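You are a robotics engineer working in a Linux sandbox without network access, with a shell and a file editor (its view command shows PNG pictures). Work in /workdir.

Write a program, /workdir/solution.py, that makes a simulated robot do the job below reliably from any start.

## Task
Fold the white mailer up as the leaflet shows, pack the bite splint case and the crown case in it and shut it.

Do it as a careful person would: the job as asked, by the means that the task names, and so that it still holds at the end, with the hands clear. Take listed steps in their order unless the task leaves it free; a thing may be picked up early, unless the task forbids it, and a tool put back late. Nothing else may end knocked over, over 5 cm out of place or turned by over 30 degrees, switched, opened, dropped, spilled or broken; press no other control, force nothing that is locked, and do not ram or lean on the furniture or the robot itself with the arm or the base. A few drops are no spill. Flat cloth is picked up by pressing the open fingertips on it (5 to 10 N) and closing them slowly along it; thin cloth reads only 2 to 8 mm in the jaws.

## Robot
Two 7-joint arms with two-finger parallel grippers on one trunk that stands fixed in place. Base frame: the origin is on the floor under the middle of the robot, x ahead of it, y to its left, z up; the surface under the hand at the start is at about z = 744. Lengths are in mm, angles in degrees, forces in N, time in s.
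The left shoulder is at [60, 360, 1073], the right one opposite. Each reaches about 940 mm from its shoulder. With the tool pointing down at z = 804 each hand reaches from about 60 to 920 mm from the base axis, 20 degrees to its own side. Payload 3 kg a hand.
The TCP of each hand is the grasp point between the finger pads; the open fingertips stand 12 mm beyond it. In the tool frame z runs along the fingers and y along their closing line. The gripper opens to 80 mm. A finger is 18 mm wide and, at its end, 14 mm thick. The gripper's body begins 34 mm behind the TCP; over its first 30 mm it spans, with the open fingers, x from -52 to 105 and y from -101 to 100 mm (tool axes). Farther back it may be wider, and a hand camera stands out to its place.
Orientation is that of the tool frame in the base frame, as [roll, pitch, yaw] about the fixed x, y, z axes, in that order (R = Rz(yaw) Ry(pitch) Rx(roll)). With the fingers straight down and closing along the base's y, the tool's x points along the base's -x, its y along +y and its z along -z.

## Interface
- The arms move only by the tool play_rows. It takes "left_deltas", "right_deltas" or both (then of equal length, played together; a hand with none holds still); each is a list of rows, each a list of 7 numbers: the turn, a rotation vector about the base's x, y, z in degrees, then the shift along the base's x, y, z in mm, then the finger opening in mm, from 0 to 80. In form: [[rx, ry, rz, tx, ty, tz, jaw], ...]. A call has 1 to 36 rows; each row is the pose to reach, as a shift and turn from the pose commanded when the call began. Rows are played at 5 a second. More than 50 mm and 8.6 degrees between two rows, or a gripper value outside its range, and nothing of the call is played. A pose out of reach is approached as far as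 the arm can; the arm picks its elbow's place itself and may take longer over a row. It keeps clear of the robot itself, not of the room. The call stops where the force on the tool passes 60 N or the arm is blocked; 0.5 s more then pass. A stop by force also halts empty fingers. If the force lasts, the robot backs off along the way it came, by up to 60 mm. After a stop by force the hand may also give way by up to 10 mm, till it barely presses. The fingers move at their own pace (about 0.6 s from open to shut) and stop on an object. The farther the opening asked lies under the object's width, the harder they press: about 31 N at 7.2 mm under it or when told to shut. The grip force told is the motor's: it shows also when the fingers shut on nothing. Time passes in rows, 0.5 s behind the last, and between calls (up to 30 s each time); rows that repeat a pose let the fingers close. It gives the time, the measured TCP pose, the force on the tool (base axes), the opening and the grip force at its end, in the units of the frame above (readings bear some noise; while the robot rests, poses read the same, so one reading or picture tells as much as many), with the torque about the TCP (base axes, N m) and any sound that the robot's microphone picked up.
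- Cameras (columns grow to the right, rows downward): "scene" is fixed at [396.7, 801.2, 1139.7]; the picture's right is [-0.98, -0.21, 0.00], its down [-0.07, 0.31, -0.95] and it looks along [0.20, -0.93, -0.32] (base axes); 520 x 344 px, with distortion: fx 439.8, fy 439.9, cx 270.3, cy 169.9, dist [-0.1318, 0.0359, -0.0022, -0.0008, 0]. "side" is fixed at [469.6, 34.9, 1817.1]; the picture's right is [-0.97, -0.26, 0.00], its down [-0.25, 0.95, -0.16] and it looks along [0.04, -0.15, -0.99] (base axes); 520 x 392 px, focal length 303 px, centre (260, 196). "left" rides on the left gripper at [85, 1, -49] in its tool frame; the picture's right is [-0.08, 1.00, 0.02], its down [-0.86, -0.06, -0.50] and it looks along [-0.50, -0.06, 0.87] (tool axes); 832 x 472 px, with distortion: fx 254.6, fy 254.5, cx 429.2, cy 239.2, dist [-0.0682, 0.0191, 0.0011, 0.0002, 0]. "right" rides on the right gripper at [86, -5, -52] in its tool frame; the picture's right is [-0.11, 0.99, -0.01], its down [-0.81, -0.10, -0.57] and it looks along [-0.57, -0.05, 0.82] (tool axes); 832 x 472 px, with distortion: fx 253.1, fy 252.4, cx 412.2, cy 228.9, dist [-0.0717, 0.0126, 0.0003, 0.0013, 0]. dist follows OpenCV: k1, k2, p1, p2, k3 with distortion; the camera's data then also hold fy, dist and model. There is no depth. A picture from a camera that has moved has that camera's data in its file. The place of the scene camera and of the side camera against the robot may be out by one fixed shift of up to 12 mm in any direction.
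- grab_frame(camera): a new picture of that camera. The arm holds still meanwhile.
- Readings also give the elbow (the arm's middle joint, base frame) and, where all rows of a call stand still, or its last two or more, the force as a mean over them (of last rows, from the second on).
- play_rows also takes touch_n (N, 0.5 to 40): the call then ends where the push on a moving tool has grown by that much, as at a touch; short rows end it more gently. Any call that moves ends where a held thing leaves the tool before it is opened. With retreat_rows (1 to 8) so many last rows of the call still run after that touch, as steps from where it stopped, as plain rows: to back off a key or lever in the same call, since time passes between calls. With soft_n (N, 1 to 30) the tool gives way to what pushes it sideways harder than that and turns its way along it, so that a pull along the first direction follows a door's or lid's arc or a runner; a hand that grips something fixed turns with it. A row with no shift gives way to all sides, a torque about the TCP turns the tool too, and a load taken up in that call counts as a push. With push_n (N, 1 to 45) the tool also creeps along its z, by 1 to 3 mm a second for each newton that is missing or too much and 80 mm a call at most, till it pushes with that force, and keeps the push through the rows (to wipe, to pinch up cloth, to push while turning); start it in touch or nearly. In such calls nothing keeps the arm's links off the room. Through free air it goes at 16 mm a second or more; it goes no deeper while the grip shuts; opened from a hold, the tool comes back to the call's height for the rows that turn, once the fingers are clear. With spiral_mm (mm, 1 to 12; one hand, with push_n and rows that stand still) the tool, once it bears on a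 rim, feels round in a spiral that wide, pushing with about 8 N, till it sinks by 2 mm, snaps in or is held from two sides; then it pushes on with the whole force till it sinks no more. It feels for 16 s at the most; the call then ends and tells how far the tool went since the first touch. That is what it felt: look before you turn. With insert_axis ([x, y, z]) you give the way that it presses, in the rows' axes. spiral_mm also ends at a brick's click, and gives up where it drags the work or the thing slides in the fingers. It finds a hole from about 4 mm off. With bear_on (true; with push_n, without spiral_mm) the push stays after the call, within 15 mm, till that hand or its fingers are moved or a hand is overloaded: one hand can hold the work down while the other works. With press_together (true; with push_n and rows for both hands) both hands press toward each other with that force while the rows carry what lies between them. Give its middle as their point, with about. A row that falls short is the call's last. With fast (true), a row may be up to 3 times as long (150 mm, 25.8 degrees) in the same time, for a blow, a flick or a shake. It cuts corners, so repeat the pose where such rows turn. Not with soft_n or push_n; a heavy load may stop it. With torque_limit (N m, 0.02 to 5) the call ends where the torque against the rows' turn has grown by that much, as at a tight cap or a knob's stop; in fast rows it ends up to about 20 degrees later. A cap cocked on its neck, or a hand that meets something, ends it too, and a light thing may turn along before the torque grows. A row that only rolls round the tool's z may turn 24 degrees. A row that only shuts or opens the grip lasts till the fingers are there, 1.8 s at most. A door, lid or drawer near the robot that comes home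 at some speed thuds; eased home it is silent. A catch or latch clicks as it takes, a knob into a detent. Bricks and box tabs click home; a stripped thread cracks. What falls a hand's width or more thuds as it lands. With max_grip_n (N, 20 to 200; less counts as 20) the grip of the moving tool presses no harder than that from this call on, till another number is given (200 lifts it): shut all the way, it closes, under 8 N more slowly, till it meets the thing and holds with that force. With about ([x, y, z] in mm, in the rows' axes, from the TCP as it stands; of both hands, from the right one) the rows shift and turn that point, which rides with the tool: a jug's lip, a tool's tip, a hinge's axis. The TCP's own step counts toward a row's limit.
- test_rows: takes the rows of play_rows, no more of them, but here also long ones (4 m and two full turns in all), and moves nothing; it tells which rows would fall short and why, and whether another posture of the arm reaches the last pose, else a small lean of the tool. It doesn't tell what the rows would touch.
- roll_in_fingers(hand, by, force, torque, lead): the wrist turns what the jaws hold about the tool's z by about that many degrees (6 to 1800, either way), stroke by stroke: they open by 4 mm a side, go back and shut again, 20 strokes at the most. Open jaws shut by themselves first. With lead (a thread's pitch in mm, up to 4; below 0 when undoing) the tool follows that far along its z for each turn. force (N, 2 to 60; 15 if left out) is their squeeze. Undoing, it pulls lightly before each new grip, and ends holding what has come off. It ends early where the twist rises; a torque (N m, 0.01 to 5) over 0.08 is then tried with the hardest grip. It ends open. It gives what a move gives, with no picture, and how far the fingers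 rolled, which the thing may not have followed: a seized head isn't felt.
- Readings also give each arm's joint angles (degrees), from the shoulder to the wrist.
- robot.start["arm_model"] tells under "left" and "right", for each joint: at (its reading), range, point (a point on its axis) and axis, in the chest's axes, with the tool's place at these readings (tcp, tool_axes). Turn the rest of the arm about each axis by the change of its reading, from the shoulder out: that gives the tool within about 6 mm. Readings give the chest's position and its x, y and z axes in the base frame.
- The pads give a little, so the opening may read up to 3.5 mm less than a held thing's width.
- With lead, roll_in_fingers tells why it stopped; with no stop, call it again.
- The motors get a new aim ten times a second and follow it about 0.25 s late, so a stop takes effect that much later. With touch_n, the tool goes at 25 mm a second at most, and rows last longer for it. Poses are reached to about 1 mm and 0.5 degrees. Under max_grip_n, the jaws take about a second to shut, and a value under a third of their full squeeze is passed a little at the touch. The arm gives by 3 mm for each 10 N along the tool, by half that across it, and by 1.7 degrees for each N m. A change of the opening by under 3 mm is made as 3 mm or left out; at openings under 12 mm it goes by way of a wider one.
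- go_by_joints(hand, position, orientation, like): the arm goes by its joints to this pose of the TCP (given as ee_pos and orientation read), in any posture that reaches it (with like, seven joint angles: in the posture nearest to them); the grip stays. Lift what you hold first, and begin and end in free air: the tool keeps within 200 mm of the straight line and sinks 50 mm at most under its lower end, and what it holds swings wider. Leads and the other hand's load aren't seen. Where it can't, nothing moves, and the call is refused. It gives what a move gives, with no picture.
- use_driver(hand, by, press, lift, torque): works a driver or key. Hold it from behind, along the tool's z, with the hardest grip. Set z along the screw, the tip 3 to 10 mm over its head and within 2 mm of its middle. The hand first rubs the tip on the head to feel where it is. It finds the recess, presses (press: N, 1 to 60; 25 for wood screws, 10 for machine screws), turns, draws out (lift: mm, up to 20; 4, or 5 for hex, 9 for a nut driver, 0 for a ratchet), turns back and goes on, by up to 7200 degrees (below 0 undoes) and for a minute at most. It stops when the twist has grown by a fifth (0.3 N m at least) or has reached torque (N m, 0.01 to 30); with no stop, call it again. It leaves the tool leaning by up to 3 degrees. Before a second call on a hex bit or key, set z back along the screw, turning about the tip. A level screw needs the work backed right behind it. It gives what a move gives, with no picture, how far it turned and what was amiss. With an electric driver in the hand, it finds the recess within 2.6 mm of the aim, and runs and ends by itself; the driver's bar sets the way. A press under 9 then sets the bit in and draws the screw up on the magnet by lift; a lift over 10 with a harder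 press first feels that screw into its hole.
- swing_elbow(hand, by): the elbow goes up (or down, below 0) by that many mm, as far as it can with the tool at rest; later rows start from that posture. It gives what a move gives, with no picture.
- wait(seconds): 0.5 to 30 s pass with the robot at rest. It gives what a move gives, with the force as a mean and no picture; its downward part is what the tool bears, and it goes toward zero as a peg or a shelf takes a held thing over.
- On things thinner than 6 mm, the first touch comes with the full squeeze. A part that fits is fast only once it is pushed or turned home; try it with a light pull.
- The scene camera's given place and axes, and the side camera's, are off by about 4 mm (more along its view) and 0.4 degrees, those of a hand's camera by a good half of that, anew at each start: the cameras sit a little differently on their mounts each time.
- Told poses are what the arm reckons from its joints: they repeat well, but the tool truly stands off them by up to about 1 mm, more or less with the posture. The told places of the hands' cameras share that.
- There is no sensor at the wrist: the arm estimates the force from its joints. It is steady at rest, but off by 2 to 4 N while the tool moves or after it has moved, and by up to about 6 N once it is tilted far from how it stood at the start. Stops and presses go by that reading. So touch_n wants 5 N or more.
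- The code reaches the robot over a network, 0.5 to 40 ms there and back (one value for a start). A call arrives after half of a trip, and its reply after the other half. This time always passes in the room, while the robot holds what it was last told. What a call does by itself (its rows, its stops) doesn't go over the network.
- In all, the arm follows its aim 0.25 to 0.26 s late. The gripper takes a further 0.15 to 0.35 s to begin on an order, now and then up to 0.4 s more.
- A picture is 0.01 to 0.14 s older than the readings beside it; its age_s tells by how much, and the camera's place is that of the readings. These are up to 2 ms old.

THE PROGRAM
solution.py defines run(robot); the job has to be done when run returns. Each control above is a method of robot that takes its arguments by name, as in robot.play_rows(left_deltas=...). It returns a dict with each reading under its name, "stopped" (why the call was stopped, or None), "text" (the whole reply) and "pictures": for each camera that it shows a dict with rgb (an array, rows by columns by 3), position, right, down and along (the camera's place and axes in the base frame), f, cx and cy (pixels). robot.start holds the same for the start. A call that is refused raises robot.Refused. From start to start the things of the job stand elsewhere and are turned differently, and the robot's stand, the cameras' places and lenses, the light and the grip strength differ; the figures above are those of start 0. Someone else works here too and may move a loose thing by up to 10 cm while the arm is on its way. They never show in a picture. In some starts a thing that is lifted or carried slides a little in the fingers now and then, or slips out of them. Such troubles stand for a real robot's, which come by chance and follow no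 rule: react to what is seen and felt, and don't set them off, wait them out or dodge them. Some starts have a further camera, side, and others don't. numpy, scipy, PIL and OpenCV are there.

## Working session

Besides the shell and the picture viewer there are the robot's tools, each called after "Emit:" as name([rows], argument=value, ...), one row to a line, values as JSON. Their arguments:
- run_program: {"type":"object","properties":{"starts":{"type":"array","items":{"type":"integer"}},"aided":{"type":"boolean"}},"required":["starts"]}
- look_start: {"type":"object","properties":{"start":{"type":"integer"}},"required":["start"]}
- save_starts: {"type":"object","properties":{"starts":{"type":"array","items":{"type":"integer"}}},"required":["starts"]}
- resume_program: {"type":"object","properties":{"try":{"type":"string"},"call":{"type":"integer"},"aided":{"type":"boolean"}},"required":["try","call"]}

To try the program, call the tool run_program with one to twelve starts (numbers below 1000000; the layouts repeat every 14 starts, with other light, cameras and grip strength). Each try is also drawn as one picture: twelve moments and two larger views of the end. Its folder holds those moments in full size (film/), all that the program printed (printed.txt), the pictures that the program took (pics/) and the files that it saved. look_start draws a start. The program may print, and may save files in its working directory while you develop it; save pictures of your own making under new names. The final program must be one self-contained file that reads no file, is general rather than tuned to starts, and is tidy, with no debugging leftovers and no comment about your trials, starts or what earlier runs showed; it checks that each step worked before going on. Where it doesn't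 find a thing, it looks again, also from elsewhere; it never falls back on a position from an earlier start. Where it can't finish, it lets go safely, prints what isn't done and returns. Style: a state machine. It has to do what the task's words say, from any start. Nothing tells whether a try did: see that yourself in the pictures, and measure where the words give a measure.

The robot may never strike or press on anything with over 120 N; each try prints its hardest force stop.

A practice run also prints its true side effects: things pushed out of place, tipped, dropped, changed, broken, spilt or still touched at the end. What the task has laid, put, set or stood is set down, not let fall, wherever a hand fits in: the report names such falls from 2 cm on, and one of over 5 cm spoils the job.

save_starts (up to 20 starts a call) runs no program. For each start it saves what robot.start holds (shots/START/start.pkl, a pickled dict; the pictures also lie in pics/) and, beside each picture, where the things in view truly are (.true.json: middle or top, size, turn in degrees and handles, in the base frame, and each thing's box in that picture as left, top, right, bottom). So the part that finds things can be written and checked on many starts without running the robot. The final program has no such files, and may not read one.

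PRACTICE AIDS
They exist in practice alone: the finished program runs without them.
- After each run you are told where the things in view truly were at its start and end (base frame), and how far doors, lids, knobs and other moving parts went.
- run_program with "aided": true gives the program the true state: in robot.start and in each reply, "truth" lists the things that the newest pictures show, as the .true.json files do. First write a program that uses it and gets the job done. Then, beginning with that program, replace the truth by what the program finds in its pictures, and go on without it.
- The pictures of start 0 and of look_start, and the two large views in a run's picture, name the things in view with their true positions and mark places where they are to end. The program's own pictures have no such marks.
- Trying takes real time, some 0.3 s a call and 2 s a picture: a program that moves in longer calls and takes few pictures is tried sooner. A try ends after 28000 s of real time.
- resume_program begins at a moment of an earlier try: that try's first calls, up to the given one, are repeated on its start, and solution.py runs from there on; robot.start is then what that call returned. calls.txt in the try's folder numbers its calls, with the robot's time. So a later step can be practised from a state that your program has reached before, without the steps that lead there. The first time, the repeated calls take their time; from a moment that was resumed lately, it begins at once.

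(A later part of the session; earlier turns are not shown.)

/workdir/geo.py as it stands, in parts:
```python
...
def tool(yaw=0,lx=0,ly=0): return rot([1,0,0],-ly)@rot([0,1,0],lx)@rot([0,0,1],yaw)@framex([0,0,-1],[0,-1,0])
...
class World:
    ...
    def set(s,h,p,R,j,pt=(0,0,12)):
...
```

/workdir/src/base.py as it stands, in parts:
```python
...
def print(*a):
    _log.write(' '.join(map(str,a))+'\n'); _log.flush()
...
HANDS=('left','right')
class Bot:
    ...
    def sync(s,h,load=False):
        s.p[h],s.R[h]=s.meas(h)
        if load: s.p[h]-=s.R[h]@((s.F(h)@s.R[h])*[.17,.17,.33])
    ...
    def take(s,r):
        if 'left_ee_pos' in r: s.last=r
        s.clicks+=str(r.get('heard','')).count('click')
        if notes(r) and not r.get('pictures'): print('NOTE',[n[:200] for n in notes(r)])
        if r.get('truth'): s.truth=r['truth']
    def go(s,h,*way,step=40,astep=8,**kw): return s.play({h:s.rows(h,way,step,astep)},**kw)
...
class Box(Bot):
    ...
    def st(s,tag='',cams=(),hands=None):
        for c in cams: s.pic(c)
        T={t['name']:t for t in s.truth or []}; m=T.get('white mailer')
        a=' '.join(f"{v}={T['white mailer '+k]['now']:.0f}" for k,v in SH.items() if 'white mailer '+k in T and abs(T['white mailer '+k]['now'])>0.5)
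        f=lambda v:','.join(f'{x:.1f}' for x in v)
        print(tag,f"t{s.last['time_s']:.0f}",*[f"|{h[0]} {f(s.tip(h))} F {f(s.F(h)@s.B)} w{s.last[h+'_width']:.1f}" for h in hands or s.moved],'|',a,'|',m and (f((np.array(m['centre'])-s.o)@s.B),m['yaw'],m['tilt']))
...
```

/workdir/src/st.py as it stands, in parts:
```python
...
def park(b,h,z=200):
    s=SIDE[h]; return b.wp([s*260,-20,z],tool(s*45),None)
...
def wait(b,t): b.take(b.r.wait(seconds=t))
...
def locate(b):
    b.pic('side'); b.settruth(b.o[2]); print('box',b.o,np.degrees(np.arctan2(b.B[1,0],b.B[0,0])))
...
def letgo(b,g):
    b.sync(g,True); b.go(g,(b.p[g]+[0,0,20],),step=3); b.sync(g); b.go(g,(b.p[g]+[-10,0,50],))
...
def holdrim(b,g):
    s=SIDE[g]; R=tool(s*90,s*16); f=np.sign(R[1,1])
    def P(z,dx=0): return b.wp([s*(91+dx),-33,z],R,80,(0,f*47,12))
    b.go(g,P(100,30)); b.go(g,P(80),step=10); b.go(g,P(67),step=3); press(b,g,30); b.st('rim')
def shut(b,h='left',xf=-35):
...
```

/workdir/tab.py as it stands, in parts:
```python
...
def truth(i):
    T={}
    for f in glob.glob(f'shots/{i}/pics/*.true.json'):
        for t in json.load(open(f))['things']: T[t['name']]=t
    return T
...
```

```bash
cd /workdir && cat geo.py cam.py tab.py mont.py lg L mk
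```

```text
"""offline geometry: arms, hands, box; all drawn / checked in the box frame"""
import numpy as np, cv2, pickle
from scipy.spatial import ConvexHull
from scipy.spatial.transform import Rotation as Rot
np.set_printoptions(suppress=True,linewidth=200,precision=1)
def unit(v): v=np.asarray(v,float); return v/np.linalg.norm(v)
def rot(a,d):
    a=unit(a); t=np.radians(d); K=np.array([[0,-a[2],a[1]],[a[2],0,-a[0]],[-a[1],a[0],0]]); return np.eye(3)+np.sin(t)*K+(1-np.cos(t))*K@K
def framex(z,x):
    z=unit(z); x=np.asarray(x,float); x=unit(x-z*(x@z)); return np.column_stack([x,np.cross(z,x),z])
def tool(yaw=0,lx=0,ly=0): return rot([1,0,0],-ly)@rot([0,1,0],lx)@rot([0,0,1],yaw)@framex([0,0,-1],[0,-1,0])
def cs(a): return np.cos(np.radians(a)),np.sin(np.radians(a))
AM=pickle.load(open('/workdir/shots/0/start.pkl','rb'))['arm_model']
def fk(h,q):
    m=AM[h]; R=np.eye(3); t=np.array([0,0,1073.]); P=[];A=[]
    for i in range(7):
        p=np.array(m['point'][i]); a=np.array(m['axis'][i]); P.append(R@p+t); A.append(R@a)
        r=rot(a,q[i]-m['at'][i]); t=t+R@(p-r@p); R=R@r
    return R@m['tcp']+t,R@np.array(m['tool_axes']).T,np.array(P),np.array(A)
def ik(h,p,R,q,n=60):
    q=np.array(q,float); rg=np.array(AM[h]['range']); mid=np.array([0,0,0,110,0,70,-45.]); w=np.array([.2,.3,1,.3,.3,.3,.1])
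    for k in range(n):
        p0,R0,P,A=fk(h,q); e=np.r_[(p-p0)/300,Rot.from_matrix(R@R0.T).as_rotvec()]
        J=np.vstack([np.cross(A,p0-P).T/300,A.T]); Ji=J.T@np.linalg.inv(J@J.T+1e-4*np.eye(6))
        d=Ji@e+((np.eye(7)-Ji@J)@(w*np.radians(mid-q))*0.3 if k<n-8 else 0)
        d*=min(1,0.2/np.abs(d).max()); q=np.clip(q+np.degrees(d),rg[:,0],rg[:,1])
        if np.abs(d).max()<2e-4: break
    p0,R0,P,A=fk(h,q)
    return q,np.linalg.norm(p-p0)+np.degrees(Rot.from_matrix(R@R0.T).magnitude())
def spheres(h,q):
    p,R,P,A=fk(h,q); z=R[:,2]; w=P[5]; a=A[5]; f=A[4]*np.sign(A[4]@(w-P[3])); S=[]
    def cap(u,v,r,n): S.extend([[*(u+(v-u)*t),r] for t in np.linspace(0,1,n)])
    cap(p-135*z,p-250*z,47,5); cap(p-207*z,w,48,3); cap(w-10*a,w+78*a,50,4)
    cap(w+85*a-40*f,w+60*a-170*f,36,4); cap(w-210*f,w-300*f,58,3); cap(P[3]-55*A[3],P[3]+55*A[3],58,3); cap(P[0],P[2],62,5)
    return np.array(S)
def box(x,y,z): return np.array([[a,b,c] for a in x for b in y for c in z],float)
def handparts(j):
    H={}
    for s in(1,-1):
        H[f'tip{s:+d}']=box((-9,9),(s*j/2,s*(j/2+14)),(-5,12))
        H[f'fin{s:+d}']=np.vstack([box((-9,9),(s*j/2,s*(j/2+14)),(-5,)),box((-10.5,10.5),(s*(j/2+8),s*(j/2+26)),(-22,-36))])
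    H['body']=np.vstack([box((-17,17),(-96,96),(-34,)),box((-22,22),(-103,103),(-46,)),box((-22,22),(-98,98),(-105,)),box((-31,31),(-20,20),(-100,)),box((-15,15),(-95,100),(-130,))])
    H['block']=box((-52,-28),(-18,18),(-85,-44))
    H['cam']=box((-16,16),(-19,19),(-30,2))@rot([0,1,0],-35).T+[89,0,-51]
    H['stalk']=np.vstack([box((30,),(-7,7),(-99,-87)),box((85,),(-9,9),(-76,-63))])
    return H
def edgepts(V,step=4):
    h=ConvexHull(V); E={tuple(sorted((s[i],s[(i+1)%3]))) for s in h.simplices for i in range(3)}
    return np.vstack([np.linspace(V[a],V[b],2+int(np.linalg.norm(V[a]-V[b])/step)) for a,b in E]),h.equations
class Part:
    def __init__(s,V): s.V=V; s.E,s.Q=edgepts(V)
    def at(s,R,t):
        o=Part.__new__(Part); o.V=s.V@R.T+t; o.E=s.E@R.T+t; n=s.Q[:,:3]@R.T; o.Q=np.c_[n,s.Q[:,3]-n@t]; return o
    def sd(s,X): return (X@s.Q[:,:3].T+s.Q[:,3]).max(1)
def dist(a,b):
    if (a.V.min(0)-b.V.max(0)>25).any() or (b.V.min(0)-a.V.max(0)>25).any(): return 25
    return min(a.sd(b.E).min(),b.sd(a.E).min())
_HP={}
def hand(p,R,j):
    j=round(j)
    if j not in _HP: _HP[j]={k:Part(v) for k,v in handparts(j).items()}
    return {k:v.at(R,p) for k,v in _HP[j].items()}
PAN={'floor':(None,None,None,[(-88,-56.5),(88,-56.5),(88,56.5),(-88,56.5)]),
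 'F':('floor',(0,-56.5),(-1,0),[(-85,-56.5),(85,-56.5),(85,-119.3),(-85,-119.3)]),
 'B':('floor',(0,56.5),(1,0),[(-85,56.5),(85,56.5),(85,119.3),(-85,119.3)]),
 'lid':('B',(0,119.3),(1,0),[(-77,119.3),(77,119.3),(77,229.1),(-77,229.1)]),
 'tuck':('lid',(0,229.1),(1,0),[(-72,229.1),(72,229.1),(72,265),(66,279),(52,285),(-52,285),(-66,279),(-72,265)])}
for n,s in(('R',1),('L',-1)):
    def add(k,par,x,pts): PAN[n+k]=(par,(s*x,0),(0,-s),[(s*a,b) for a,b in pts])
    add('o','floor',88.3,[(88.3,-57),(151.3,-57),(151.3,57),(88.3,57)]); add('t',n+'o',151.3,[(151.3,-53),(158.2,-53),(158.2,53),(151.3,53)])
    add('i',n+'t',158.2,[(158.2,-53),(218.5,-50.5),(218.5,50.5),(158.2,53)])
    ear=[(85,59.5),(132,59.5),(136,64),(136,102),(112,116),(85,118)]
    add('Be','B',85,ear); add('Fe','F',85,[(a,-b) for a,b in ear])
    add('w','lid',77,[(77,121.5),(95,127),(114,145),(130,168),(130,203),(77,222)])
_PP={k:Part(np.array([[a,b,z] for a,b in v[3] for z in(0,3)],float)) for k,v in PAN.items()}
def panelT(A):
    T={}
    for k,(par,piv,ax,_) in PAN.items():
        if par is None: T[k]=(np.eye(3),np.zeros(3)); continue
        R,t=T[par]; r=rot([*ax,0],A.get(k,0)); p=np.array([*piv,1.5]); T[k]=(R@r,t+R@(p-r@p))
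    return T
def panels(A): return {k:_PP[k].at(*v) for k,v in panelT(A).items()}
class World:
    def __init__(s,o=(590,0,740),yaw=-90):
        s.o=np.array(o,float); s.B=rot([0,0,1],yaw); s.q={h:np.array(AM[h]['at']) for h in('left','right')}; s.H={}; s.S={}; s.err={}; s.A={}
    def set(s,h,p,R,j,pt=(0,0,12)):
        p=np.asarray(p,float)-R@np.asarray(pt,float); best=None
        for q7 in (None,-130,40):
            q0=s.q[h].copy() if q7 is None else np.r_[AM[h]['at'][:6],q7]
            q,e=ik(h,s.o+s.B@p,s.B@R,q0)
            if best is None or e<best[1]-0.5: best=(q,e)
            if e<1: break
        s.q[h],s.err[h]=best
        S=spheres(h,s.q[h]); S[:,:3]=(S[:,:3]-s.o)@s.B; s.S[h]=S; s.H[h]=hand(p,R,j)
    def check(s,lim=5,joints=True):
        P=panels(s.A); o=[]
        for h in s.H:
            if s.err[h]>1: o.append(f'{h} UNREACHED {s.err[h]:.0f}')
            if joints: o.append(h[0]+str(s.q[h].round().astype(int).tolist()))
            for k,v in s.H[h].items():
                if v.V[:,2].min()<lim: o.append(f'{h[0]}.{k}/table {v.V[:,2].min():.1f}')
                for n,p in P.items():
                    d=dist(v,p)
                    if d<lim: o.append(f'{h[0]}.{k}/{n} {d:.1f}')
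            S=s.S[h]
            if (S[:,2]-S[:,3]).min()<15: o.append(f'{h[0]}.arm/table {(S[:,2]-S[:,3]).min():.0f}')
            for n,p in P.items():
                d=(np.linalg.norm(S[:,None,:3]-p.E[None],axis=2).min(1)-S[:,3]).min()
                if d<lim: o.append(f'{h[0]}.arm/{n} {d:.0f}')
        if len(s.H)==2:
            a,b=s.S['left'],s.S['right']; d=(np.linalg.norm(a[:,None,:3]-b[None,:,:3],axis=2)-a[:,None,3]-b[None,:,3]).min()
            if d<40: o.append(f'ARMS {d:.0f}')
            for k,v in s.H['left'].items():
                for n,p in s.H['right'].items():
                    d=dist(v,p)
                    if d<15: o.append(f'HANDS {k}/{n} {d:.0f}')
            for h,S in(('left',b),('right',a)):
                for k,v in s.H[h].items():
                    d=(np.linalg.norm(S[:,None,:3]-v.E[None],axis=2).min(1)-S[:,3]).min()
                    if d<20: o.append(f'HANDARM {h[0]}.{k} {d:.0f}')
        return '; '.join(o)
    def draw(s,az=0,el=0,sc=0.9,size=(520,400),c=(0,20,130)):
        V=rot([1,0,0],el)@rot([0,0,1],-az); img=np.full((size[1],size[0],3),255,np.uint8); Z=np.full(img.shape[:2],1e9)
        gx,gy=np.meshgrid((np.arange(size[0])-size[0]/2)/sc,(size[1]/2-np.arange(size[1]))/sc)
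        def poly(P,col):
            n=P.Q[:,:3]@V.T; d=P.Q[:,3]+P.Q[:,:3]@np.array(c,float); v=(P.V-c)@V.T
            m=(gx>=v[:,0].min()-1)&(gx<=v[:,0].max()+1)&(gy>=v[:,2].min()-1)&(gy<=v[:,2].max()+1)
            if not m.any(): return
            ny=np.where(np.abs(n[:,1])<1e-6,1e-6,n[:,1]); t=-(gx[m][:,None]*n[:,0]+gy[m][:,None]*n[:,2]+d)/ny
            lo=np.where(ny<0,t,-1e12); k=lo.argmax(1); lo=lo.max(1); ok=(lo<=np.where(ny>0,t,1e12).min(1))&(lo<Z[m])
            idx=tuple(a[ok] for a in np.nonzero(m)); Z[idx]=lo[ok]; img[idx]=np.array(col)*(0.6+0.4*(n[k[ok]]@unit([.3,-.7,.6])))[:,None]
        poly(Part(box((-450,450),(-130,500),(-20,0))),(200,160,110))
        for k,p in panels(s.A).items(): poly(p,(250,250,190) if k[-1] in 'ew' else (230,230,230))
        for h,col in(('left',(120,160,255)),('right',(255,140,120))):
            if h not in s.H: continue
            for k,p in s.H[h].items(): poly(p,col if k[:3] in('bod','fin') else np.array(col)*.5)
            for S in s.S[h]:
                v=V@(S[:3]-c); r2=S[3]**2-(gx-v[0])**2-(gy-v[2])**2; t=v[1]-np.sqrt(np.maximum(r2,0)); m=(r2>0)&(t<Z); Z[m]=t[m]; img[m]=np.array(col)*(0.5+0.5*np.sqrt(r2[m])/S[3])[:,None]
        img[(np.abs(np.diff(Z,axis=0,prepend=Z[:1]))>8)|(np.abs(np.diff(Z,axis=1,prepend=Z[:,:1]))>8)]=30
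        return img
def save(ims,cols=3,f='/workdir/v/g.png'):
    ims=list(ims)+[ims[0]*0]*(-len(ims)%cols)
    cv2.imwrite(f,np.vstack([np.hstack(ims[k:k+cols]) for k in range(0,len(ims),cols)])[...,::-1])
import numpy as np, cv2
def project(p,X):
    X=np.asarray(X,float); d=X-np.asarray(p['position'])
    z=d@np.asarray(p['along']); x=d@np.asarray(p['right'])/z; y=d@np.asarray(p['down'])/z
    k1,k2,p1,p2,k3=p.get('dist',[0]*5); r2=x*x+y*y; g=1+k1*r2+k2*r2**2+k3*r2**3
    return np.stack([p['f']*(x*g+2*p1*x*y+p2*(r2+2*x*x))+p['cx'],p.get('fy',p['f'])*(y*g+p1*(r2+2*y*y)+2*p2*x*y)+p['cy']],-1)
def ray(p,uv):
    K=np.array([[p['f'],0,p['cx']],[0,p.get('fy',p['f']),p['cy']],[0,0,1]])
    n=cv2.undistortPointsIter(np.asarray(uv,float).reshape(-1,1,2),K,np.asarray(p.get('dist',[0.]*5),float),None,None,(3,50,1e-9)).reshape(-1,2) if hasattr(cv2,'undistortPointsIter') else cv2.undistortPoints(np.asarray(uv,float).reshape(-1,1,2),K,np.asarray(p.get('dist',[0.]*5),float)).reshape(-1,2)
    return n[:,:1]*np.asarray(p['right'])+n[:,1:]*np.asarray(p['down'])+np.asarray(p['along'])
def onz(p,uv,z):
    d=ray(p,uv); o=np.asarray(p['position']); return o+d*((z-o[2])/d[:,2:])
import json,glob,numpy as np,pickle,sys
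def truth(i):
    T={}
    for f in glob.glob(f'shots/{i}/pics/*.true.json'):
        for t in json.load(open(f))['things']: T[t['name']]=t
    return T
if __name__=='__main__':
  for i in range(20):
    T=truth(i); m=T['white mailer']
    d=pickle.load(open(f'shots/{i}/start.pkl','rb'))
    print(i,m['centre'],m['size'],m['yaw'],m['foot_top_z'],'| in',T['white mailer inside']['size'],'| S',T['bite splint case']['centre'],T['bite splint case']['size'],T['bite splint case']['yaw'],'| C',T['crown case']['centre'],T['crown case']['size'],len(T),list(d['pictures']))
  for i in [1,3,5,12,13]:
    T=truth(i); m=T['white mailer']; c=np.array(m['centre']); a=T['white mailer front wall']['axis']
    y=np.radians(m['yaw']); R=np.array([[np.cos(y),-np.sin(y),0],[np.sin(y),np.cos(y),0],[0,0,1]])
    print('---',i,m['size'])
    for n in sorted(T):
        t=T[n]
        if 'pivot' in t: print(n.ljust(32),'piv',np.round((np.array(t['pivot'])-c)@R,1),'c',np.round((np.array(t['centre'])-c)@R,1),'ax',np.round(np.array(t['axis'])@R,1),'h',[np.round((np.array(h)-c)@R,1) for h in t.get('handles',[])],t['now'],t['shut_open'])
        else: print(n,t)
import sys,glob
from PIL import Image, ImageDraw
import numpy as np
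def mont(files,out='v/a.png',cols=2,scale=1,gain=1.3,rot=0):
    ims=[Image.open(f).convert('RGB').rotate(rot) for f in files]
    ims=[m.resize((int(m.width*scale),int(m.height*scale)),Image.LANCZOS).point(lambda v:min(255,int(v*gain))) for m in ims]
    w=max(m.width for m in ims); h=max(m.height for m in ims)
    W=Image.new('RGB',(w*cols,h*-(-len(ims)//cols)))
    for i,m in enumerate(ims):
        ImageDraw.Draw(m).text((3,3),files[i].split('/')[-1],fill=(255,255,0)); W.paste(m,((i%cols)*w,(i//cols)*h))
    W.save(out)
if __name__=='__main__':
    mont(sys.argv[3:],cols=int(sys.argv[1]),scale=float(sys.argv[2]))
#!/bin/bash
cat ${1:-$(/workdir/L)}/log.txt | sed -E 's/ ([LR][FB]e|[LR][oti]|F)=(89|90|91)//g' | cut -c1-230
#!/bin/bash
ls -d /workdir/runs/* | sort | tail -1
#!/bin/sh
cd /workdir && cat src/base.py src/st.py src/m.py > solution.py && python3 -m py_compile solution.py
```

```bash
cd /workdir && cat > src/m.py <<'E'
def J(b): print([ (b.last[h+'_joint angles'],b.last[h+'_elbow']) for h in HANDS])
def run(robot):
    b=Box(robot); b.o=np.array([0,0,748.8]); locate(b); J(b)
    for h,like in(('left',[-10,-1.5,0,139,0,42.5,-60]),('right',[10,-1.5,0,139,0,42.5,-33])):
        p,R,_=park(b,h)
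        r=robot.go_by_joints(hand=h,position=list(map(float,p)),orientation=list(map(float,Rot.from_matrix(R).as_euler('xyz',degrees=True))),like=like); b.take(r); b.sync(h); J(b); b.st()
    holdrim(b,'right'); J(b); locate(b); shut(b); letgo(b,'right'); b.go('right',park(b,'right')); wait(b,20); b.st('final',['side','scene','left','right']); J(b)
E
./mk; cat > t.py <<'E'
from geo import *
w=World((552,0,748.8),-90)
for h,s in(('left',-1),('right',1)):
    w.set(h,[s*260,-20,200],tool(s*45),40); print(h,w.q[h])
E
python3 t.py
```

```text
left [ 10.   -1.9   2.  138.8   0.1  43.1 -33.1]
right [  9.9  -2.    2.1 138.8   0.1  43.1 -33.1]
```

```bash
cd /workdir && sed -i 's/\[-10,-1.5,0,139,0,42.5,-60\]/[10,-1.5,2,139,0,42.5,-33]/' src/m.py && ./mk
```

```text
(no output)
```

Emit:
resume_program(try="034_start5", call=255, aided=true)

```text
start 5: the program ran to its end; ended at 667 s after 43 calls; force stops 0; side effects: none; picture: runs/038_start5/film.png
truly, at the start (base frame, mm): white mailer middle [614.0, 45.0, 750.0], turned -156.0 degrees; bite splint case middle [566.0, -358.0, 759.0], turned 80.0 degrees; white mailer inside top [616.0, 41.0, 752.0], turned -156.0 degrees; crown case middle [642.0, 339.0, 758.0], turned -21.0 degrees; white mailer right lid wing middle [594.0, -156.0, 750.0], turned to 0.0 degrees (shut 90.0, open 0.0); white mailer right back ear middle [549.0, -79.0, 750.0], turned to 0.0 degrees (shut 90.0, open 0.0); white mailer right inner wall middle [441.0, -33.0, 750.0], turned to -0.0 degrees (shut 90.0, open 0.0); white mailer right wall top middle [473.0, -18.0, 750.0], turned to -0.0 degrees (shut 90.0, open 0.0); white mailer left front ear middle [679.0, 169.0, 750.0], turned to -0.0 degrees (shut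 90.0, open 0.0); white mailer right outer wall middle [504.0, -4.0, 750.0], turned to -0.0 degrees (shut 90.0, open 0.0); white mailer front wall middle [578.0, 125.0, 750.0], turned to 0.0 degrees (shut 90.0, open 0.0); white mailer lid middle [685.0, -114.0, 750.0], turned to -0.0 degrees (shut 90.0, open 0.0); white mailer back wall middle [650.0, -35.0, 750.0], turned to -0.0 degrees (shut 90.0, open 0.0); white mailer tuck flap middle [719.0, -189.0, 750.0], turned to -0.0 degrees (shut 90.0, open 0.0); white mailer left outer wall middle [723.0, 94.0, 750.0], turned to -0.0 degrees (shut 90.0, open 0.0); white mailer left wall top middle [755.0, 109.0, 750.0], turned to 0.0 degrees (shut 90.0, open 0.0)
truly, at the end (base frame, mm): white mailer left wall top middle [558.0, 94.0, 813.0], turned to 89.2 degrees (shut 90.0, open 0.0); white mailer right wall top middle [549.0, -76.0, 813.0], turned to 89.1 degrees (shut 90.0, open 0.0); white mailer left outer wall middle [559.0, 98.0, 782.0], turned to 89.6 degrees (shut 90.0, open 0.0); white mailer left inner wall middle [558.0, 91.0, 782.0], turned to 90.1 degrees (shut 90.0, open 0.0); white mailer left lid wing middle [560.0, 85.0, 788.0], turned to 93.3 degrees (shut 90.0, open 0.0); white mailer right outer wall middle [549.0, -79.0, 782.0], turned to 89.6 degrees (shut 90.0, open 0.0); white mailer right inner wall middle [550.0, -72.0, 782.0], turned to 90.2 degrees (shut 90.0, open 0.0); white mailer right lid wing middle [551.0, -65.0, 788.0], turned to 96.4 degrees (shut 90.0, open 0.0); white mailer lid middle [555.0, 9.0, 811.0], turned to 91.5 degrees (shut 90.0, open 0.0); white mailer tuck flap middle [500.0, 12.0, 781.0], turned to 88.1 degrees (shut 90.0, open 0.0); white mailer front wall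 middle [497.0, 12.0, 781.0], turned to 90.0 degrees (shut 90.0, open 0.0); white mailer back wall middle [610.0, 6.0, 782.0], turned to 90.4 degrees (shut 90.0, open 0.0)
truly, parts that move: white mailer right lid wing turns from 90 (shut) to 0 (open) degrees: 0 at the start, 0 to 96.4 on the way, 96.4 at the end; white mailer right back ear turns from 90 (shut) to 0 (open) degrees: 0 at the start, 0 to 0 on the way, 0 at the end; white mailer right inner wall turns from 90 (shut) to 0 (open) degrees: -0 at the start, -0 to 90.3 on the way, 90.2 at the end; white mailer right wall top turns from 90 (shut) to 0 (open) degrees: -0 at the start, -0 to 89.1 on the way, 89.1 at the end; white mailer left front ear turns from 90 (shut) to 0 (open) degrees: -0 at the start, -0 to -0 on the way, -0 at the end; white mailer right outer wall turns from 90 (shut) to 0 (open) degrees: -0 at the start, -0 to 90.4 on the way, 89.6 at the end; white mailer front wall turns from 90 (shut) to 0 (open) degrees: 0 at the start, 0 to 90.1 on the way, 90 at the end; white mailer lid turns from 90 (shut) to 0 (open) degrees: -0 at the start, -0 to 91.5 on the way, 91.5 at the end
```

```bash
cd /workdir && ./lg
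```

```text
box [553.    7.  748.8] -92.0
[([-71.3, 70.4, 78.2, 134.2, 33.4, 23.8, -171.9], [234.0, 621.1, 1162.9]), ([-104.6, 6.7, 117.5, 140.5, -8.7, 43.0, -23.9], [131.0, -377.1, 1390.9])]
[([1.1, -0.7, 9.7, 137.3, 0.1, 43.3, -36.0], [136.8, 345.1, 1390.0]), ([-104.6, 6.5, 117.4, 140.5, -8.6, 43.0, -23.7], [131.0, -377.1, 1390.9])]
 t582 |l -260.5,-20.2,200.0 F 1.9,1.7,-2.3 w16.0 |r 261.7,-22.7,197.3 F -2.2,-1.6,-0.6 w24.4 | tuck=47 Lw=93 Rw=96 | ('0.0,0.0,1.2', -92.0, 0)
[([1.1, -0.7, 9.7, 137.3, 0.1, 43.4, -36.1], [136.8, 345.1, 1390.0]), ([2.2, -3.0, 10.9, 139.9, 0.9, 43.0, -30.6], [123.9, -342.0, 1392.9])]
 t586 |l -260.3,-20.2,199.7 F -1.3,-0.4,-1.5 w16.0 |r 260.1,-19.8,200.1 F -0.2,-0.5,-1.5 w24.4 | tuck=47 Lw=93 Rw=96 | ('0.0,0.0,1.2', -92.0, 0)
rim t592 |r 88.2,-78.7,61.8 F 8.4,-9.2,26.4 w79.2 | B=89 tuck=47 Rw=96 | ('0.0,0.0,1.2', -92.0, 0)
[([1.1, -0.7, 9.7, 137.3, 0.1, 43.4, -36.1], [136.8, 345.1, 1390.0]), ([11.4, 19.2, 23.1, 142.9, 29.4, 9.2, -83.6], [225.9, -292.9, 1346.0])]
box [553.    7.  748.8] -92.0
shut t599 |l -26.8,71.1,221.0 F 0.1,-1.6,0.6 w63.0 |r 87.8,-78.3,61.6 F 7.8,-9.4,27.7 w79.2 | B=89 tuck=47 Lw=93 Rw=96 | ('-0.0,1.0,1.2', -92.0, 0)
[([14.7, 17.1, 14.9, 115.8, 8.1, 31.5, -71.6], [218.0, 296.1, 1351.9]), ([11.4, 19.3, 23.3, 142.9, 29.4, 8.8, -83.7], [225.9, -292.9, 1346.0])]
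shut t602 |l -26.8,48.3,190.6 F 0.9,0.3,3.5 w63.0 |r 87.8,-78.2,61.6 F 8.0,-8.9,27.3 w79.2 | B=90 lid=5 tuck=80 Lw=93 Rw=96 | ('-1.0,1.0,1.2', -92.0, 0)
[([15.0, 17.1, 15.6, 121.2, 8.8, 26.3, -71.6], [216.9, 294.9, 1352.0]), ([11.4, 19.3, 23.3, 142.9, 29.4, 8.8, -83.7], [225.9, -292.9, 1346.0])]
shut t606 |l -27.1,8.0,159.5 F 1.2,0.4,3.4 w63.0 |r 87.7,-78.1,61.6 F 7.6,-8.5,26.8 w79.2 | lid=26 tuck=86 Lw=93 Rw=96 | ('-1.0,1.0,1.2', -92.0, 0)
[([15.6, 15.7, 16.9, 129.2, 10.0, 19.3, -71.2], [209.0, 292.9, 1356.1]), ([11.4, 19.3, 23.3, 142.9, 29.4, 8.8, -83.7], [225.9, -292.9, 1346.0])]
shut t610 |l -27.2,-11.3,121.6 F -1.8,-2.3,4.0 w63.2 |r 87.4,-78.1,61.6 F 9.0,-8.7,29.8 w79.4 | lid=46 tuck=99 Lw=93 Rw=96 | ('-1.0,1.0,1.2', -92.0, 0)
[([16.3, 18.7, 17.2, 132.5, 9.8, 13.2, -71.0], [221.8, 286.8, 1346.8]), ([11.5, 19.4, 23.3, 143.0, 29.4, 8.4, -83.6], [225.9, -292.9, 1346.0])]
shut t612 |l -27.1,-14.0,100.5 F 0.1,-3.9,2.9 w63.2 |r 87.4,-78.0,61.6 F 9.0,-8.6,29.9 w79.2 | lid=57 tuck=108 Lw=93 Rw=96 | ('-1.0,1.0,1.2', -92.0, 0)
[([16.7, 21.4, 16.9, 132.8, 9.2, 10.4, -70.9], [234.2, 282.9, 1338.9]), ([11.5, 19.4, 23.3, 142.9, 29.4, 8.5, -83.6], [225.9, -292.9, 1346.0])]
shut t613 |l -27.4,-17.2,88.2 F -2.0,-1.7,2.5 w63.2 |r 87.4,-78.0,61.6 F 9.0,-8.4,29.7 w79.4 | lid=64 tuck=107 Lw=93 Rw=96 | ('-1.0,1.0,1.2', -92.0, 0)
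[([17.0, 22.9, 16.7, 133.0, 8.9, 8.5, -70.8], [240.0, 280.1, 1333.1]), ([11.5, 19.4, 23.3, 142.9, 29.4, 8.4, -83.6], [226.9, -293.0, 1345.9])]
shut t614 |l -27.4,-17.8,78.1 F -2.3,-3.4,3.2 w63.2 |r 87.3,-78.0,61.6 F 8.7,-8.1,29.6 w79.4 | lid=69 tuck=107 Lw=93 Rw=96 | ('-1.0,1.0,1.2', -92.0, 0)
[([17.4, 24.3, 16.3, 133.0, 8.5, 7.1, -70.7], [245.9, 277.0, 1328.1]), ([11.4, 19.4, 23.3, 142.9, 29.4, 8.5, -83.6], [226.9, -293.0, 1345.9])]
shut t616 |l -26.2,-24.7,78.1 F -1.0,-0.0,-1.2 w80.0 |r 87.2,-77.8,61.6 F 8.7,-8.6,30.0 w79.4 | lid=68 tuck=104 Lw=93 Rw=96 | ('-1.0,1.0,1.2', -92.0, 0)
[([17.2, 23.8, 16.9, 134.1, 8.8, 6.4, -70.5], [244.0, 278.2, 1330.1]), ([11.4, 19.4, 23.3, 142.9, 29.4, 8.4, -83.6], [226.9, -293.0, 1345.9])]
shut t618 |l -25.8,-27.5,66.4 F -2.7,-0.7,3.4 w80.0 |r 87.2,-77.8,61.6 F 8.9,-8.1,29.4 w79.4 | lid=82 tuck=97 Lw=93 Rw=96 | ('-1.0,1.0,1.2', -92.0, 0)
[([18.0, 25.4, 16.4, 134.3, 8.4, 4.3, -70.2], [249.9, 274.1, 1325.1]), ([11.4, 19.4, 23.3, 142.9, 29.4, 8.4, -83.6], [226.9, -293.0, 1345.9])]
pressed t620 |l -24.2,-25.3,58.3 F -5.8,-6.4,10.7 w79.6 | lid=92 tuck=88 Lw=93 Rw=96 | ('-1.0,1.0,1.2', -92.0, 0)
end t642 |l -259.5,-20.8,198.8 F -0.2,0.5,-0.7 w80.0 | B=90 lid=92 tuck=88 Lw=93 Rw=96 | ('-1.1,2.0,1.2', -92.0, 0)
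SHORT right [-4.  -1.2 -3.4]
final t667 |r 260.0,-19.8,200.6 F -1.7,-0.7,-1.8 w80.0 | B=90 lid=92 tuck=88 Lw=93 Rw=96 | None
[([6.3, -0.2, 4.4, 136.8, 1.1, 44.1, -37.3], [139.9, 344.8, 1389.1]), ([2.9, -3.0, 10.2, 139.9, 1.0, 43.0, -30.8], [123.8, -342.0, 1392.8])]
```

View /workdir/runs/038_start5/film.png

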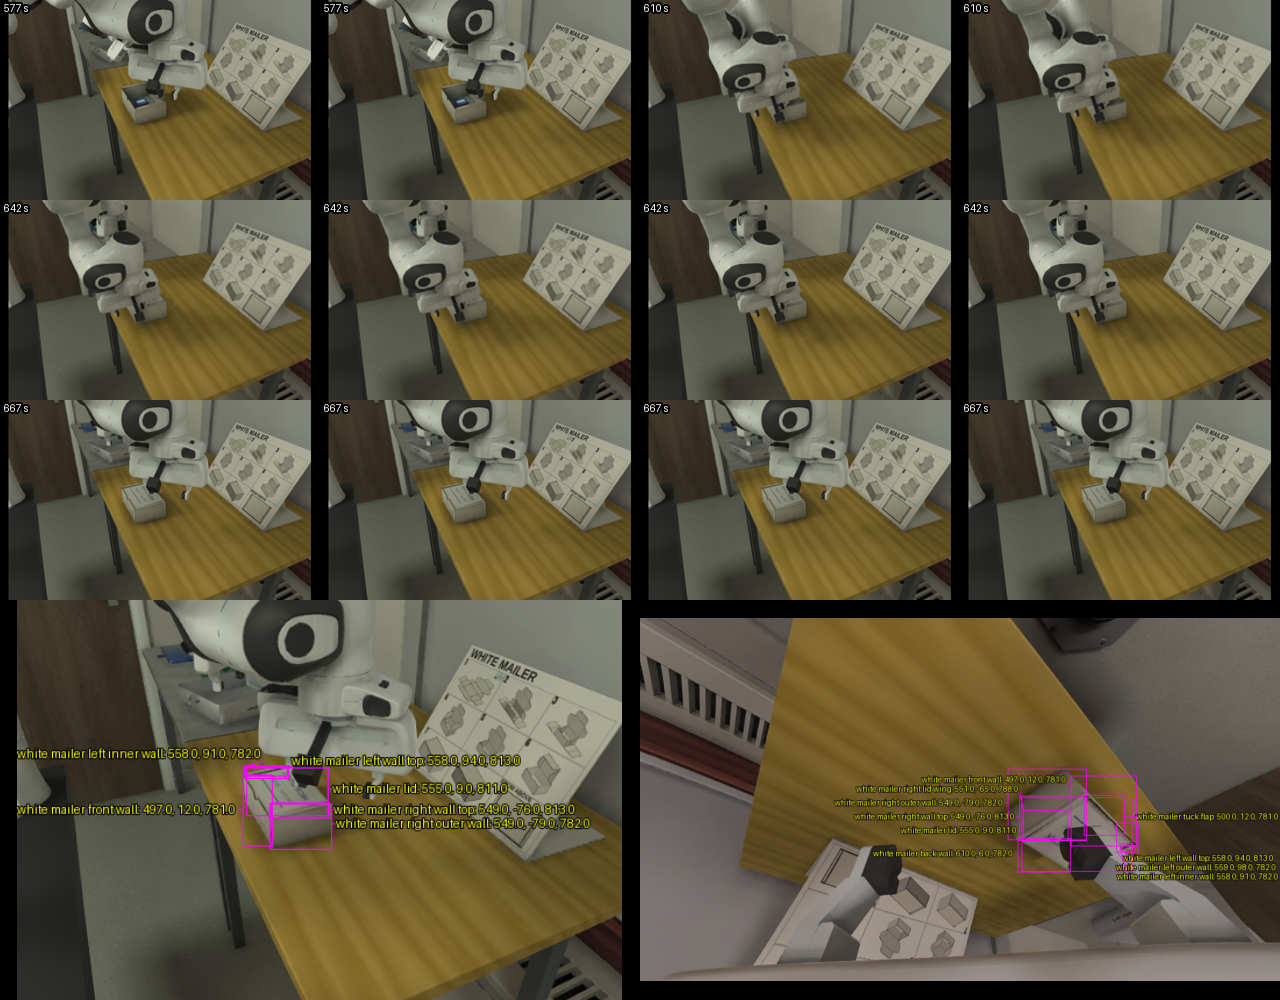

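```bash
cd /workdir && cat over.py; cat tab2.py; python3 - <<'E'
import pickle
d=pickle.load(open('shots/3/start.pkl','rb'))
print(d.keys()); print({k:(v if k!='rgb' else v.shape) for k,v in d['pictures']['left'].items()})
from tab import truth
T=truth(3); print(T.keys()); print(T['white mailer']); print(T['white mailer lid']); print(T['crown case'])
for i in range(20):
    d=pickle.load(open(f'shots/{i}/start.pkl','rb')); T=truth(i)
    print(i,d['left_ee_pos'],d['right_ee_pos'],list(d['pictures']),T['white mailer']['centre'],T['white mailer']['yaw'],T['bite splint case']['centre'][:2],T['crown case']['centre'][:2])
E
```

```text
import pickle,numpy as np,cv2
from tab import truth
from cam import *
import geo
ims=[]
for i in range(14):
    d=pickle.load(open(f'shots/{i}/start.pkl','rb')); T=truth(i); z=T['white mailer']['foot_top_z'][0]; p=d['pictures']['side']
    s=4.0; ys=np.arange(750,-750,-s); xs=np.arange(1150,250,-s); X=np.stack([*np.meshgrid(xs,ys,indexing='ij'),np.full((len(xs),len(ys)),z)],-1)
    uv=project(p,X).astype('f4'); im=cv2.remap(np.asarray(p['rgb']),uv[...,0],uv[...,1],cv2.INTER_LINEAR)
    px=lambda q:np.c_[(750-q[:,1])/s,(1150-q[:,0])/s].round().astype('i4')
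    for k,v in geo.PAN.items():
        q=np.array(v[3]); cv2.polylines(im,[px(np.c_[590+q[:,1],-q[:,0]])],True,(0,255,0),1)
    for n,c in(('bite splint case',(255,0,0)),('crown case',(0,0,255))): cv2.circle(im,tuple(px(np.array([T[n]['centre']]))[0]),10,c,2)
    cv2.putText(im,str(i),(5,20),0,.7,(255,255,0),2); ims.append(im)
geo.save(ims,4,'v/a.png')
from tab import *
import collections
A=collections.defaultdict(list)
for i in range(20):
    T=truth(i); m=T['white mailer']; c=np.array(m['centre'])
    y=np.radians(m['yaw']); R=np.array([[np.cos(y),-np.sin(y),0],[np.sin(y),np.cos(y),0],[0,0,1]])
    for n in sorted(T):
        t=T[n]
        if 'pivot' in t: A[n].append(np.r_[(np.array(t['pivot'])-c)@R,(np.array(t['centre'])-c)@R,np.array(t['axis'])@R,(np.array(t.get('handles',[c])[0])-c)@R,t['now'],t['shut_open']])
np.set_printoptions(suppress=True,linewidth=200,precision=1)
for n in A:
    a=np.array(A[n]); print(n.ljust(32),len(a),a.mean(0), a[:,:2].std(0), a[:,12].min(),a[:,12].max())
dict_keys(['stopped', 'text', 'time_s', 'left_ee_pos', 'left_orientation', 'left_contact_force', 'left_torque', 'left_width', 'left_finger_force', 'left_joint angles', 'left_elbow', 'right_ee_pos', 'right_orientation', 'right_contact_force', 'right_torque', 'right_width', 'right_finger_force', 'right_joint angles', 'right_elbow', 'chest position', 'chest axes', 'pictures', 'arm_model'])
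{'position': array([ 146. ,  743. , 1021.8]), 'right': array([-6.000e-04,  9.973e-01, -7.360e-02]), 'down': array([0.8619, 0.0379, 0.5057]), 'along': array([ 0.5071, -0.0631, -0.8595]), 'f': 222.4, 'cx': 397.1, 'cy': 240.0, 'fy': 222.8, 'dist': array([-0.0217,  0.0124, -0.0021,  0.0012,  0.    ]), 'model': 'radial', 'age_s': 0.041, 'rgb': (472, 832, 3)}
dict_keys(['white mailer', 'bite splint case', 'white mailer inside', 'crown case', 'steriliser box'])
{'name': 'white mailer', 'centre': [579.0, 277.0, 737.0], 'size': [176.0, 113.0, 3.0], 'yaw': -147.0, 'tilt': 0, 'foot_top_z': [735.0, 738.0], 'box': [149, 299, 247, 361]}Traceback (most recent call last):
  File "<stdin>", line 5, in <module>
KeyError: 'white mailer lid'
```

```bash
cd /workdir && python3 - <<'E'
import pickle
from tab import truth
print(truth(5)['white mailer lid'])
for i in range(20):
    d=pickle.load(open(f'shots/{i}/start.pkl','rb')); T=truth(i)
    print(i,d['left_ee_pos'],d['left_orientation'],d['right_ee_pos'],d['right_orientation'],len(d['pictures']),round(d['pictures']['left']['f']),T['white mailer']['centre'],T['white mailer']['yaw'],T['bite splint case']['centre'][:2],T['crown case']['centre'][:2],[(k,v['centre']) for k,v in T.items() if 'mailer' not in k and 'case' not in k])
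E
python3 over.py
```

```text
{'name': 'white mailer lid', 'centre': [685.0, -114.0, 750.0], 'moves': 'turns', 'axis': [-0.91, -0.41, 0.0], 'pivot': [663.0, -64.0, 750.0], 'now': -0.0, 'shut_open': [90.0, 0.0], 'box': [124, 127, 249, 233]}
0 [516.5, 106.8, 1050.5] [-180.0, 0.0, 180.0] [554.7, -369.9, 1047.5] [180.0, -0.1, -180.0] 4 255 [651.0, -110.0, 746.0] -149.0 [441.0, -341.0] [644.0, 259.0] []
1 [502.9, 425.4, 1074.1] [179.9, -0.1, 179.9] [623.5, -105.5, 1057.1] [-180.0, 0.0, -180.0] 4 313 [748.0, 207.0, 740.0] 61.0 [794.0, -170.0] [567.0, 441.0] []
2 [522.2, 153.2, 1078.4] [-180.0, 0.0, -180.0] [574.9, -340.4, 1003.0] [-179.9, 0.0, 180.0] 4 261 [590.0, -103.0, 739.0] -119.0 [600.0, -359.0] [640.0, 294.0] []
3 [235.4, 741.2, 971.6] [-179.9, 0.0, 180.0] [452.7, -507.6, 1049.3] [180.0, -0.1, -179.9] 4 222 [579.0, 277.0, 737.0] -147.0 [619.0, 537.0] [827.0, -56.0] [('steriliser box', [518.0, 888.0, 768.0])]
4 [637.7, 156.0, 986.6] [-180.0, 0.0, -180.0] [325.0, -685.6, 981.8] [180.0, 0.0, 180.0] 4 270 [570.0, -102.0, 732.0] -109.0 [614.0, 277.0] [672.0, -383.0] []
5 [602.9, 264.1, 1055.4] [-180.0, 0.0, 180.0] [482.9, -195.3, 1021.0] [-180.0, -0.2, 180.0] 4 238 [614.0, 45.0, 750.0] -156.0 [566.0, -358.0] [642.0, 339.0] []
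6 [420.0, 576.9, 988.5] [-180.0, 0.0, 179.9] [494.1, -276.1, 1055.3] [-180.0, 0.0, 179.9] 4 254 [555.0, -98.0, 736.0] -128.0 [805.0, 145.0] [419.0, -453.0] []
7 [591.8, 338.7, 1058.4] [180.0, 0.0, -180.0] [582.8, -119.3, 1048.4] [-180.0, 0.1, 180.0] 4 243 [638.0, 131.0, 732.0] -154.0 [610.0, -256.0] [468.0, 307.0] []
8 [645.9, 168.3, 1075.7] [-179.9, 0.1, 180.0] [538.2, -391.8, 1040.3] [-180.0, 0.0, 179.9] 4 297 [643.0, -117.0, 741.0] 159.0 [570.0, 128.0] [468.0, -472.0] []
9 [491.9, 254.1, 1050.4] [-180.0, 0.1, 180.0] [658.1, -164.7, 1065.4] [-180.0, 0.0, -180.0] 4 269 [625.0, 100.0, 736.0] -180.0 [719.0, 318.0] [593.0, -335.0] []
10 [279.7, 717.5, 986.9] [-180.0, 0.0, -180.0] [646.4, -109.5, 1068.0] [-180.0, 0.0, -180.0] 4 225 [600.0, 163.0, 750.0] -69.0 [626.0, 500.0] [677.0, -132.0] [('steriliser box', [653.0, 790.0, 780.0])]
11 [523.5, 386.6, 1036.0] [-180.0, 0.0, 180.0] [557.3, -99.7, 988.5] [180.0, -0.1, -179.9] 4 301 [614.0, 134.0, 736.0] -79.0 [764.0, -119.0] [496.0, 419.0] []
12 [434.8, 380.0, 1051.7] [180.0, 0.0, 180.0] [427.5, -563.3, 999.6] [180.0, 0.0, 180.0] 4 236 [710.0, 158.0, 750.0] 48.0 [662.0, 477.0] [837.0, -48.0] []
13 [618.6, 29.1, 1049.0] [-180.0, 0.0, -180.0] [451.4, -380.5, 1037.8] [180.0, 0.0, 180.0] 4 389 [667.0, -262.0, 736.0] 132.0 [699.0, 62.0] [642.0, -532.0] []
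14 [646.0, 216.9, 1071.9] [-180.0, 0.0, -180.0] [537.2, -261.9, 1008.0] [180.0, 0.0, -180.0] 4 231 [651.0, -110.0, 746.0] -149.0 [441.0, -341.0] [644.0, 259.0] []
15 [488.6, 322.6, 994.9] [-180.0, -0.1, 179.9] [427.0, -563.9, 975.0] [-180.0, 0.1, 179.9] 4 256 [748.0, 206.0, 740.0] 61.0 [794.0, -170.0] [567.0, 441.0] []
16 [681.6, 122.2, 1053.9] [180.0, 0.0, -180.0] [547.7, -264.1, 1054.7] [-180.0, 0.0, -180.0] 4 233 [590.0, -103.0, 739.0] -119.0 [600.0, -359.0] [640.0, 294.0] []
17 [439.9, 488.6, 981.3] [-180.0, 0.0, -179.9] [551.4, -6.4, 1016.1] [-180.0, 0.0, 180.0] 4 270 [579.0, 277.0, 737.0] -147.0 [619.0, 537.0] [827.0, -56.0] []
18 [559.4, 136.3, 1004.7] [180.0, 0.0, -180.0] [450.9, -258.6, 1018.8] [180.0, -0.1, 180.0] 4 271 [570.0, -102.0, 732.0] -109.0 [614.0, 277.0] [672.0, -383.0] []
19 [513.6, 225.3, 985.2] [-179.9, 0.1, 179.9] [534.4, -234.4, 991.9] [180.0, 0.1, 179.9] 4 263 [614.0, 45.0, 750.0] -156.0 [566.0, -358.0] [642.0, 339.0] []
```

View /workdir/v/a.png

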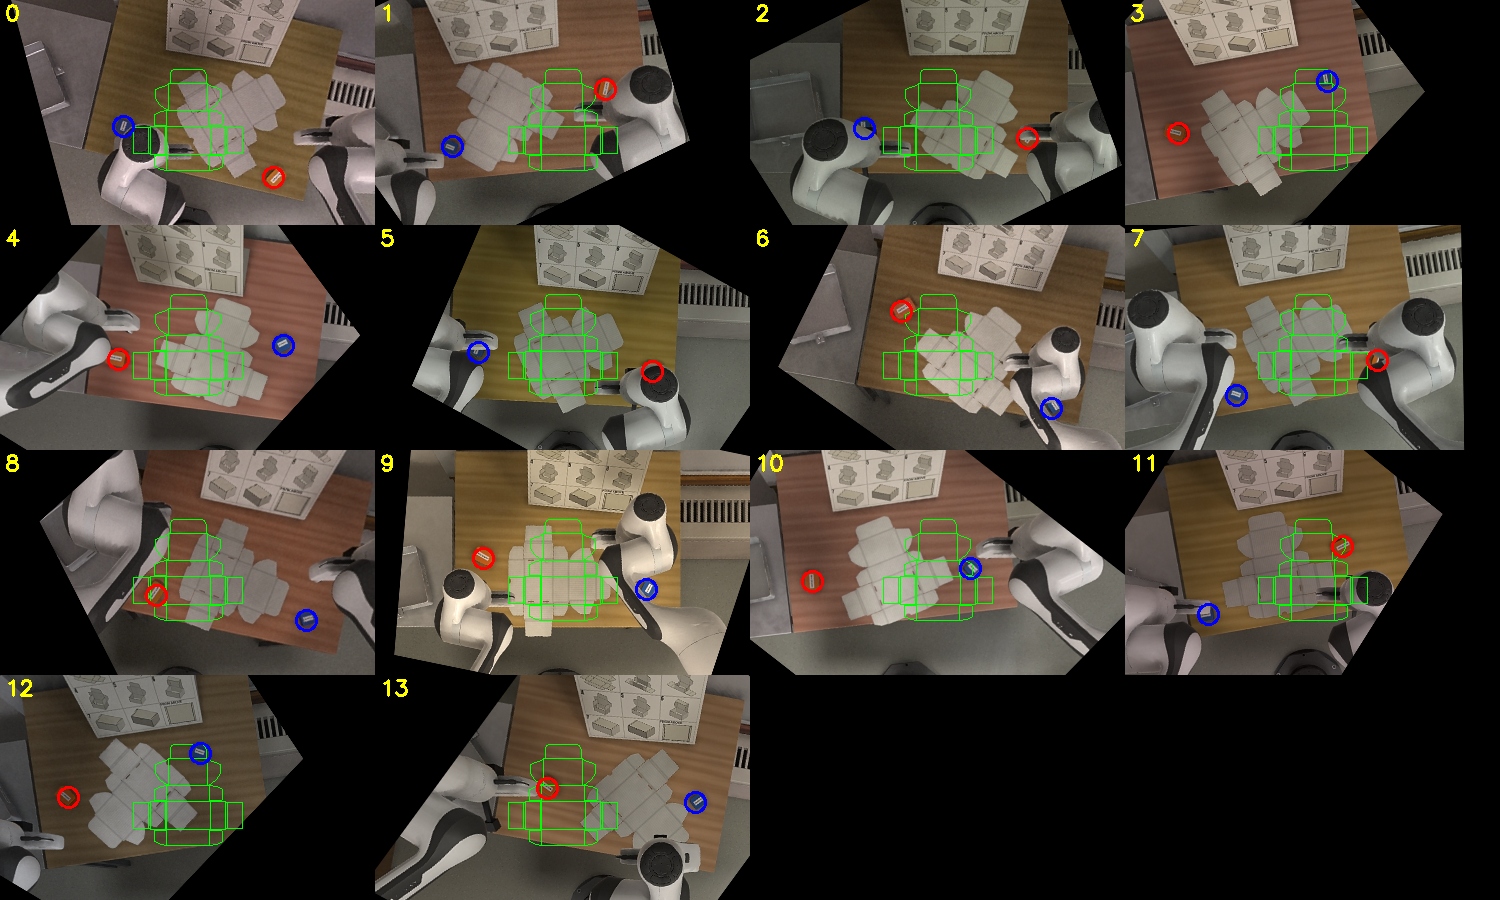

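Emit:
save_starts(starts=[20,21,22,23,24,25,26,27,28,29,30,31,32,33,34,35,36,37,38,39])

```text
shots/20: start.pkl, pics/000_scene.true.json, pics/000_right.true.json, pics/000_left.true.json, pics/000_side.true.json
shots/21: start.pkl, pics/000_scene.true.json, pics/000_right.true.json, pics/000_left.true.json, pics/000_side.true.json
shots/22: start.pkl, pics/000_scene.true.json, pics/000_right.true.json, pics/000_left.true.json, pics/000_side.true.json
shots/23: start.pkl, pics/000_scene.true.json, pics/000_right.true.json, pics/000_left.true.json, pics/000_side.true.json
shots/24: start.pkl, pics/000_scene.true.json, pics/000_right.true.json, pics/000_left.true.json, pics/000_side.true.json
shots/25: start.pkl, pics/000_scene.true.json, pics/000_right.true.json, pics/000_left.true.json, pics/000_side.true.json
shots/26: start.pkl, pics/000_scene.true.json, pics/000_right.true.json, pics/000_left.true.json, pics/000_side.true.json
shots/27: start.pkl, pics/000_scene.true.json, pics/000_right.true.json, pics/000_left.true.json, pics/000_side.true.json
shots/28: start.pkl, pics/000_scene.true.json, pics/000_right.true.json, pics/000_left.true.json, pics/000_side.true.json
shots/29: start.pkl, pics/000_scene.true.json, pics/000_right.true.json, pics/000_left.true.json, pics/000_side.true.json
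shots/30: start.pkl, pics/000_scene.true.json, pics/000_right.true.json, pics/000_left.true.json, pics/000_side.true.json
shots/31: start.pkl, pics/000_scene.true.json, pics/000_right.true.json, pics/000_left.true.json, pics/000_side.true.json
shots/32: start.pkl, pics/000_scene.true.json, pics/000_right.true.json, pics/000_left.true.json, pics/000_side.true.json
shots/33: start.pkl, pics/000_scene.true.json, pics/000_right.true.json, pics/000_left.true.json, pics/000_side.true.json
shots/34: start.pkl, pics/000_scene.true.json, pics/000_right.true.json, pics/000_left.true.json, pics/000_side.true.json
shots/35: start.pkl, pics/000_scene.true.json, pics/000_right.true.json, pics/000_left.true.json, pics/000_side.true.json
shots/36: start.pkl, pics/000_scene.true.json, pics/000_right.true.json, pics/000_left.true.json, pics/000_side.true.json
shots/37: start.pkl, pics/000_scene.true.json, pics/000_right.true.json, pics/000_left.true.json, pics/000_side.true.json
shots/38: start.pkl, pics/000_scene.true.json, pics/000_right.true.json, pics/000_left.true.json, pics/000_side.true.json
shots/39: start.pkl, pics/000_scene.true.json, pics/000_right.true.json, pics/000_left.true.json, pics/000_side.true.json
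```

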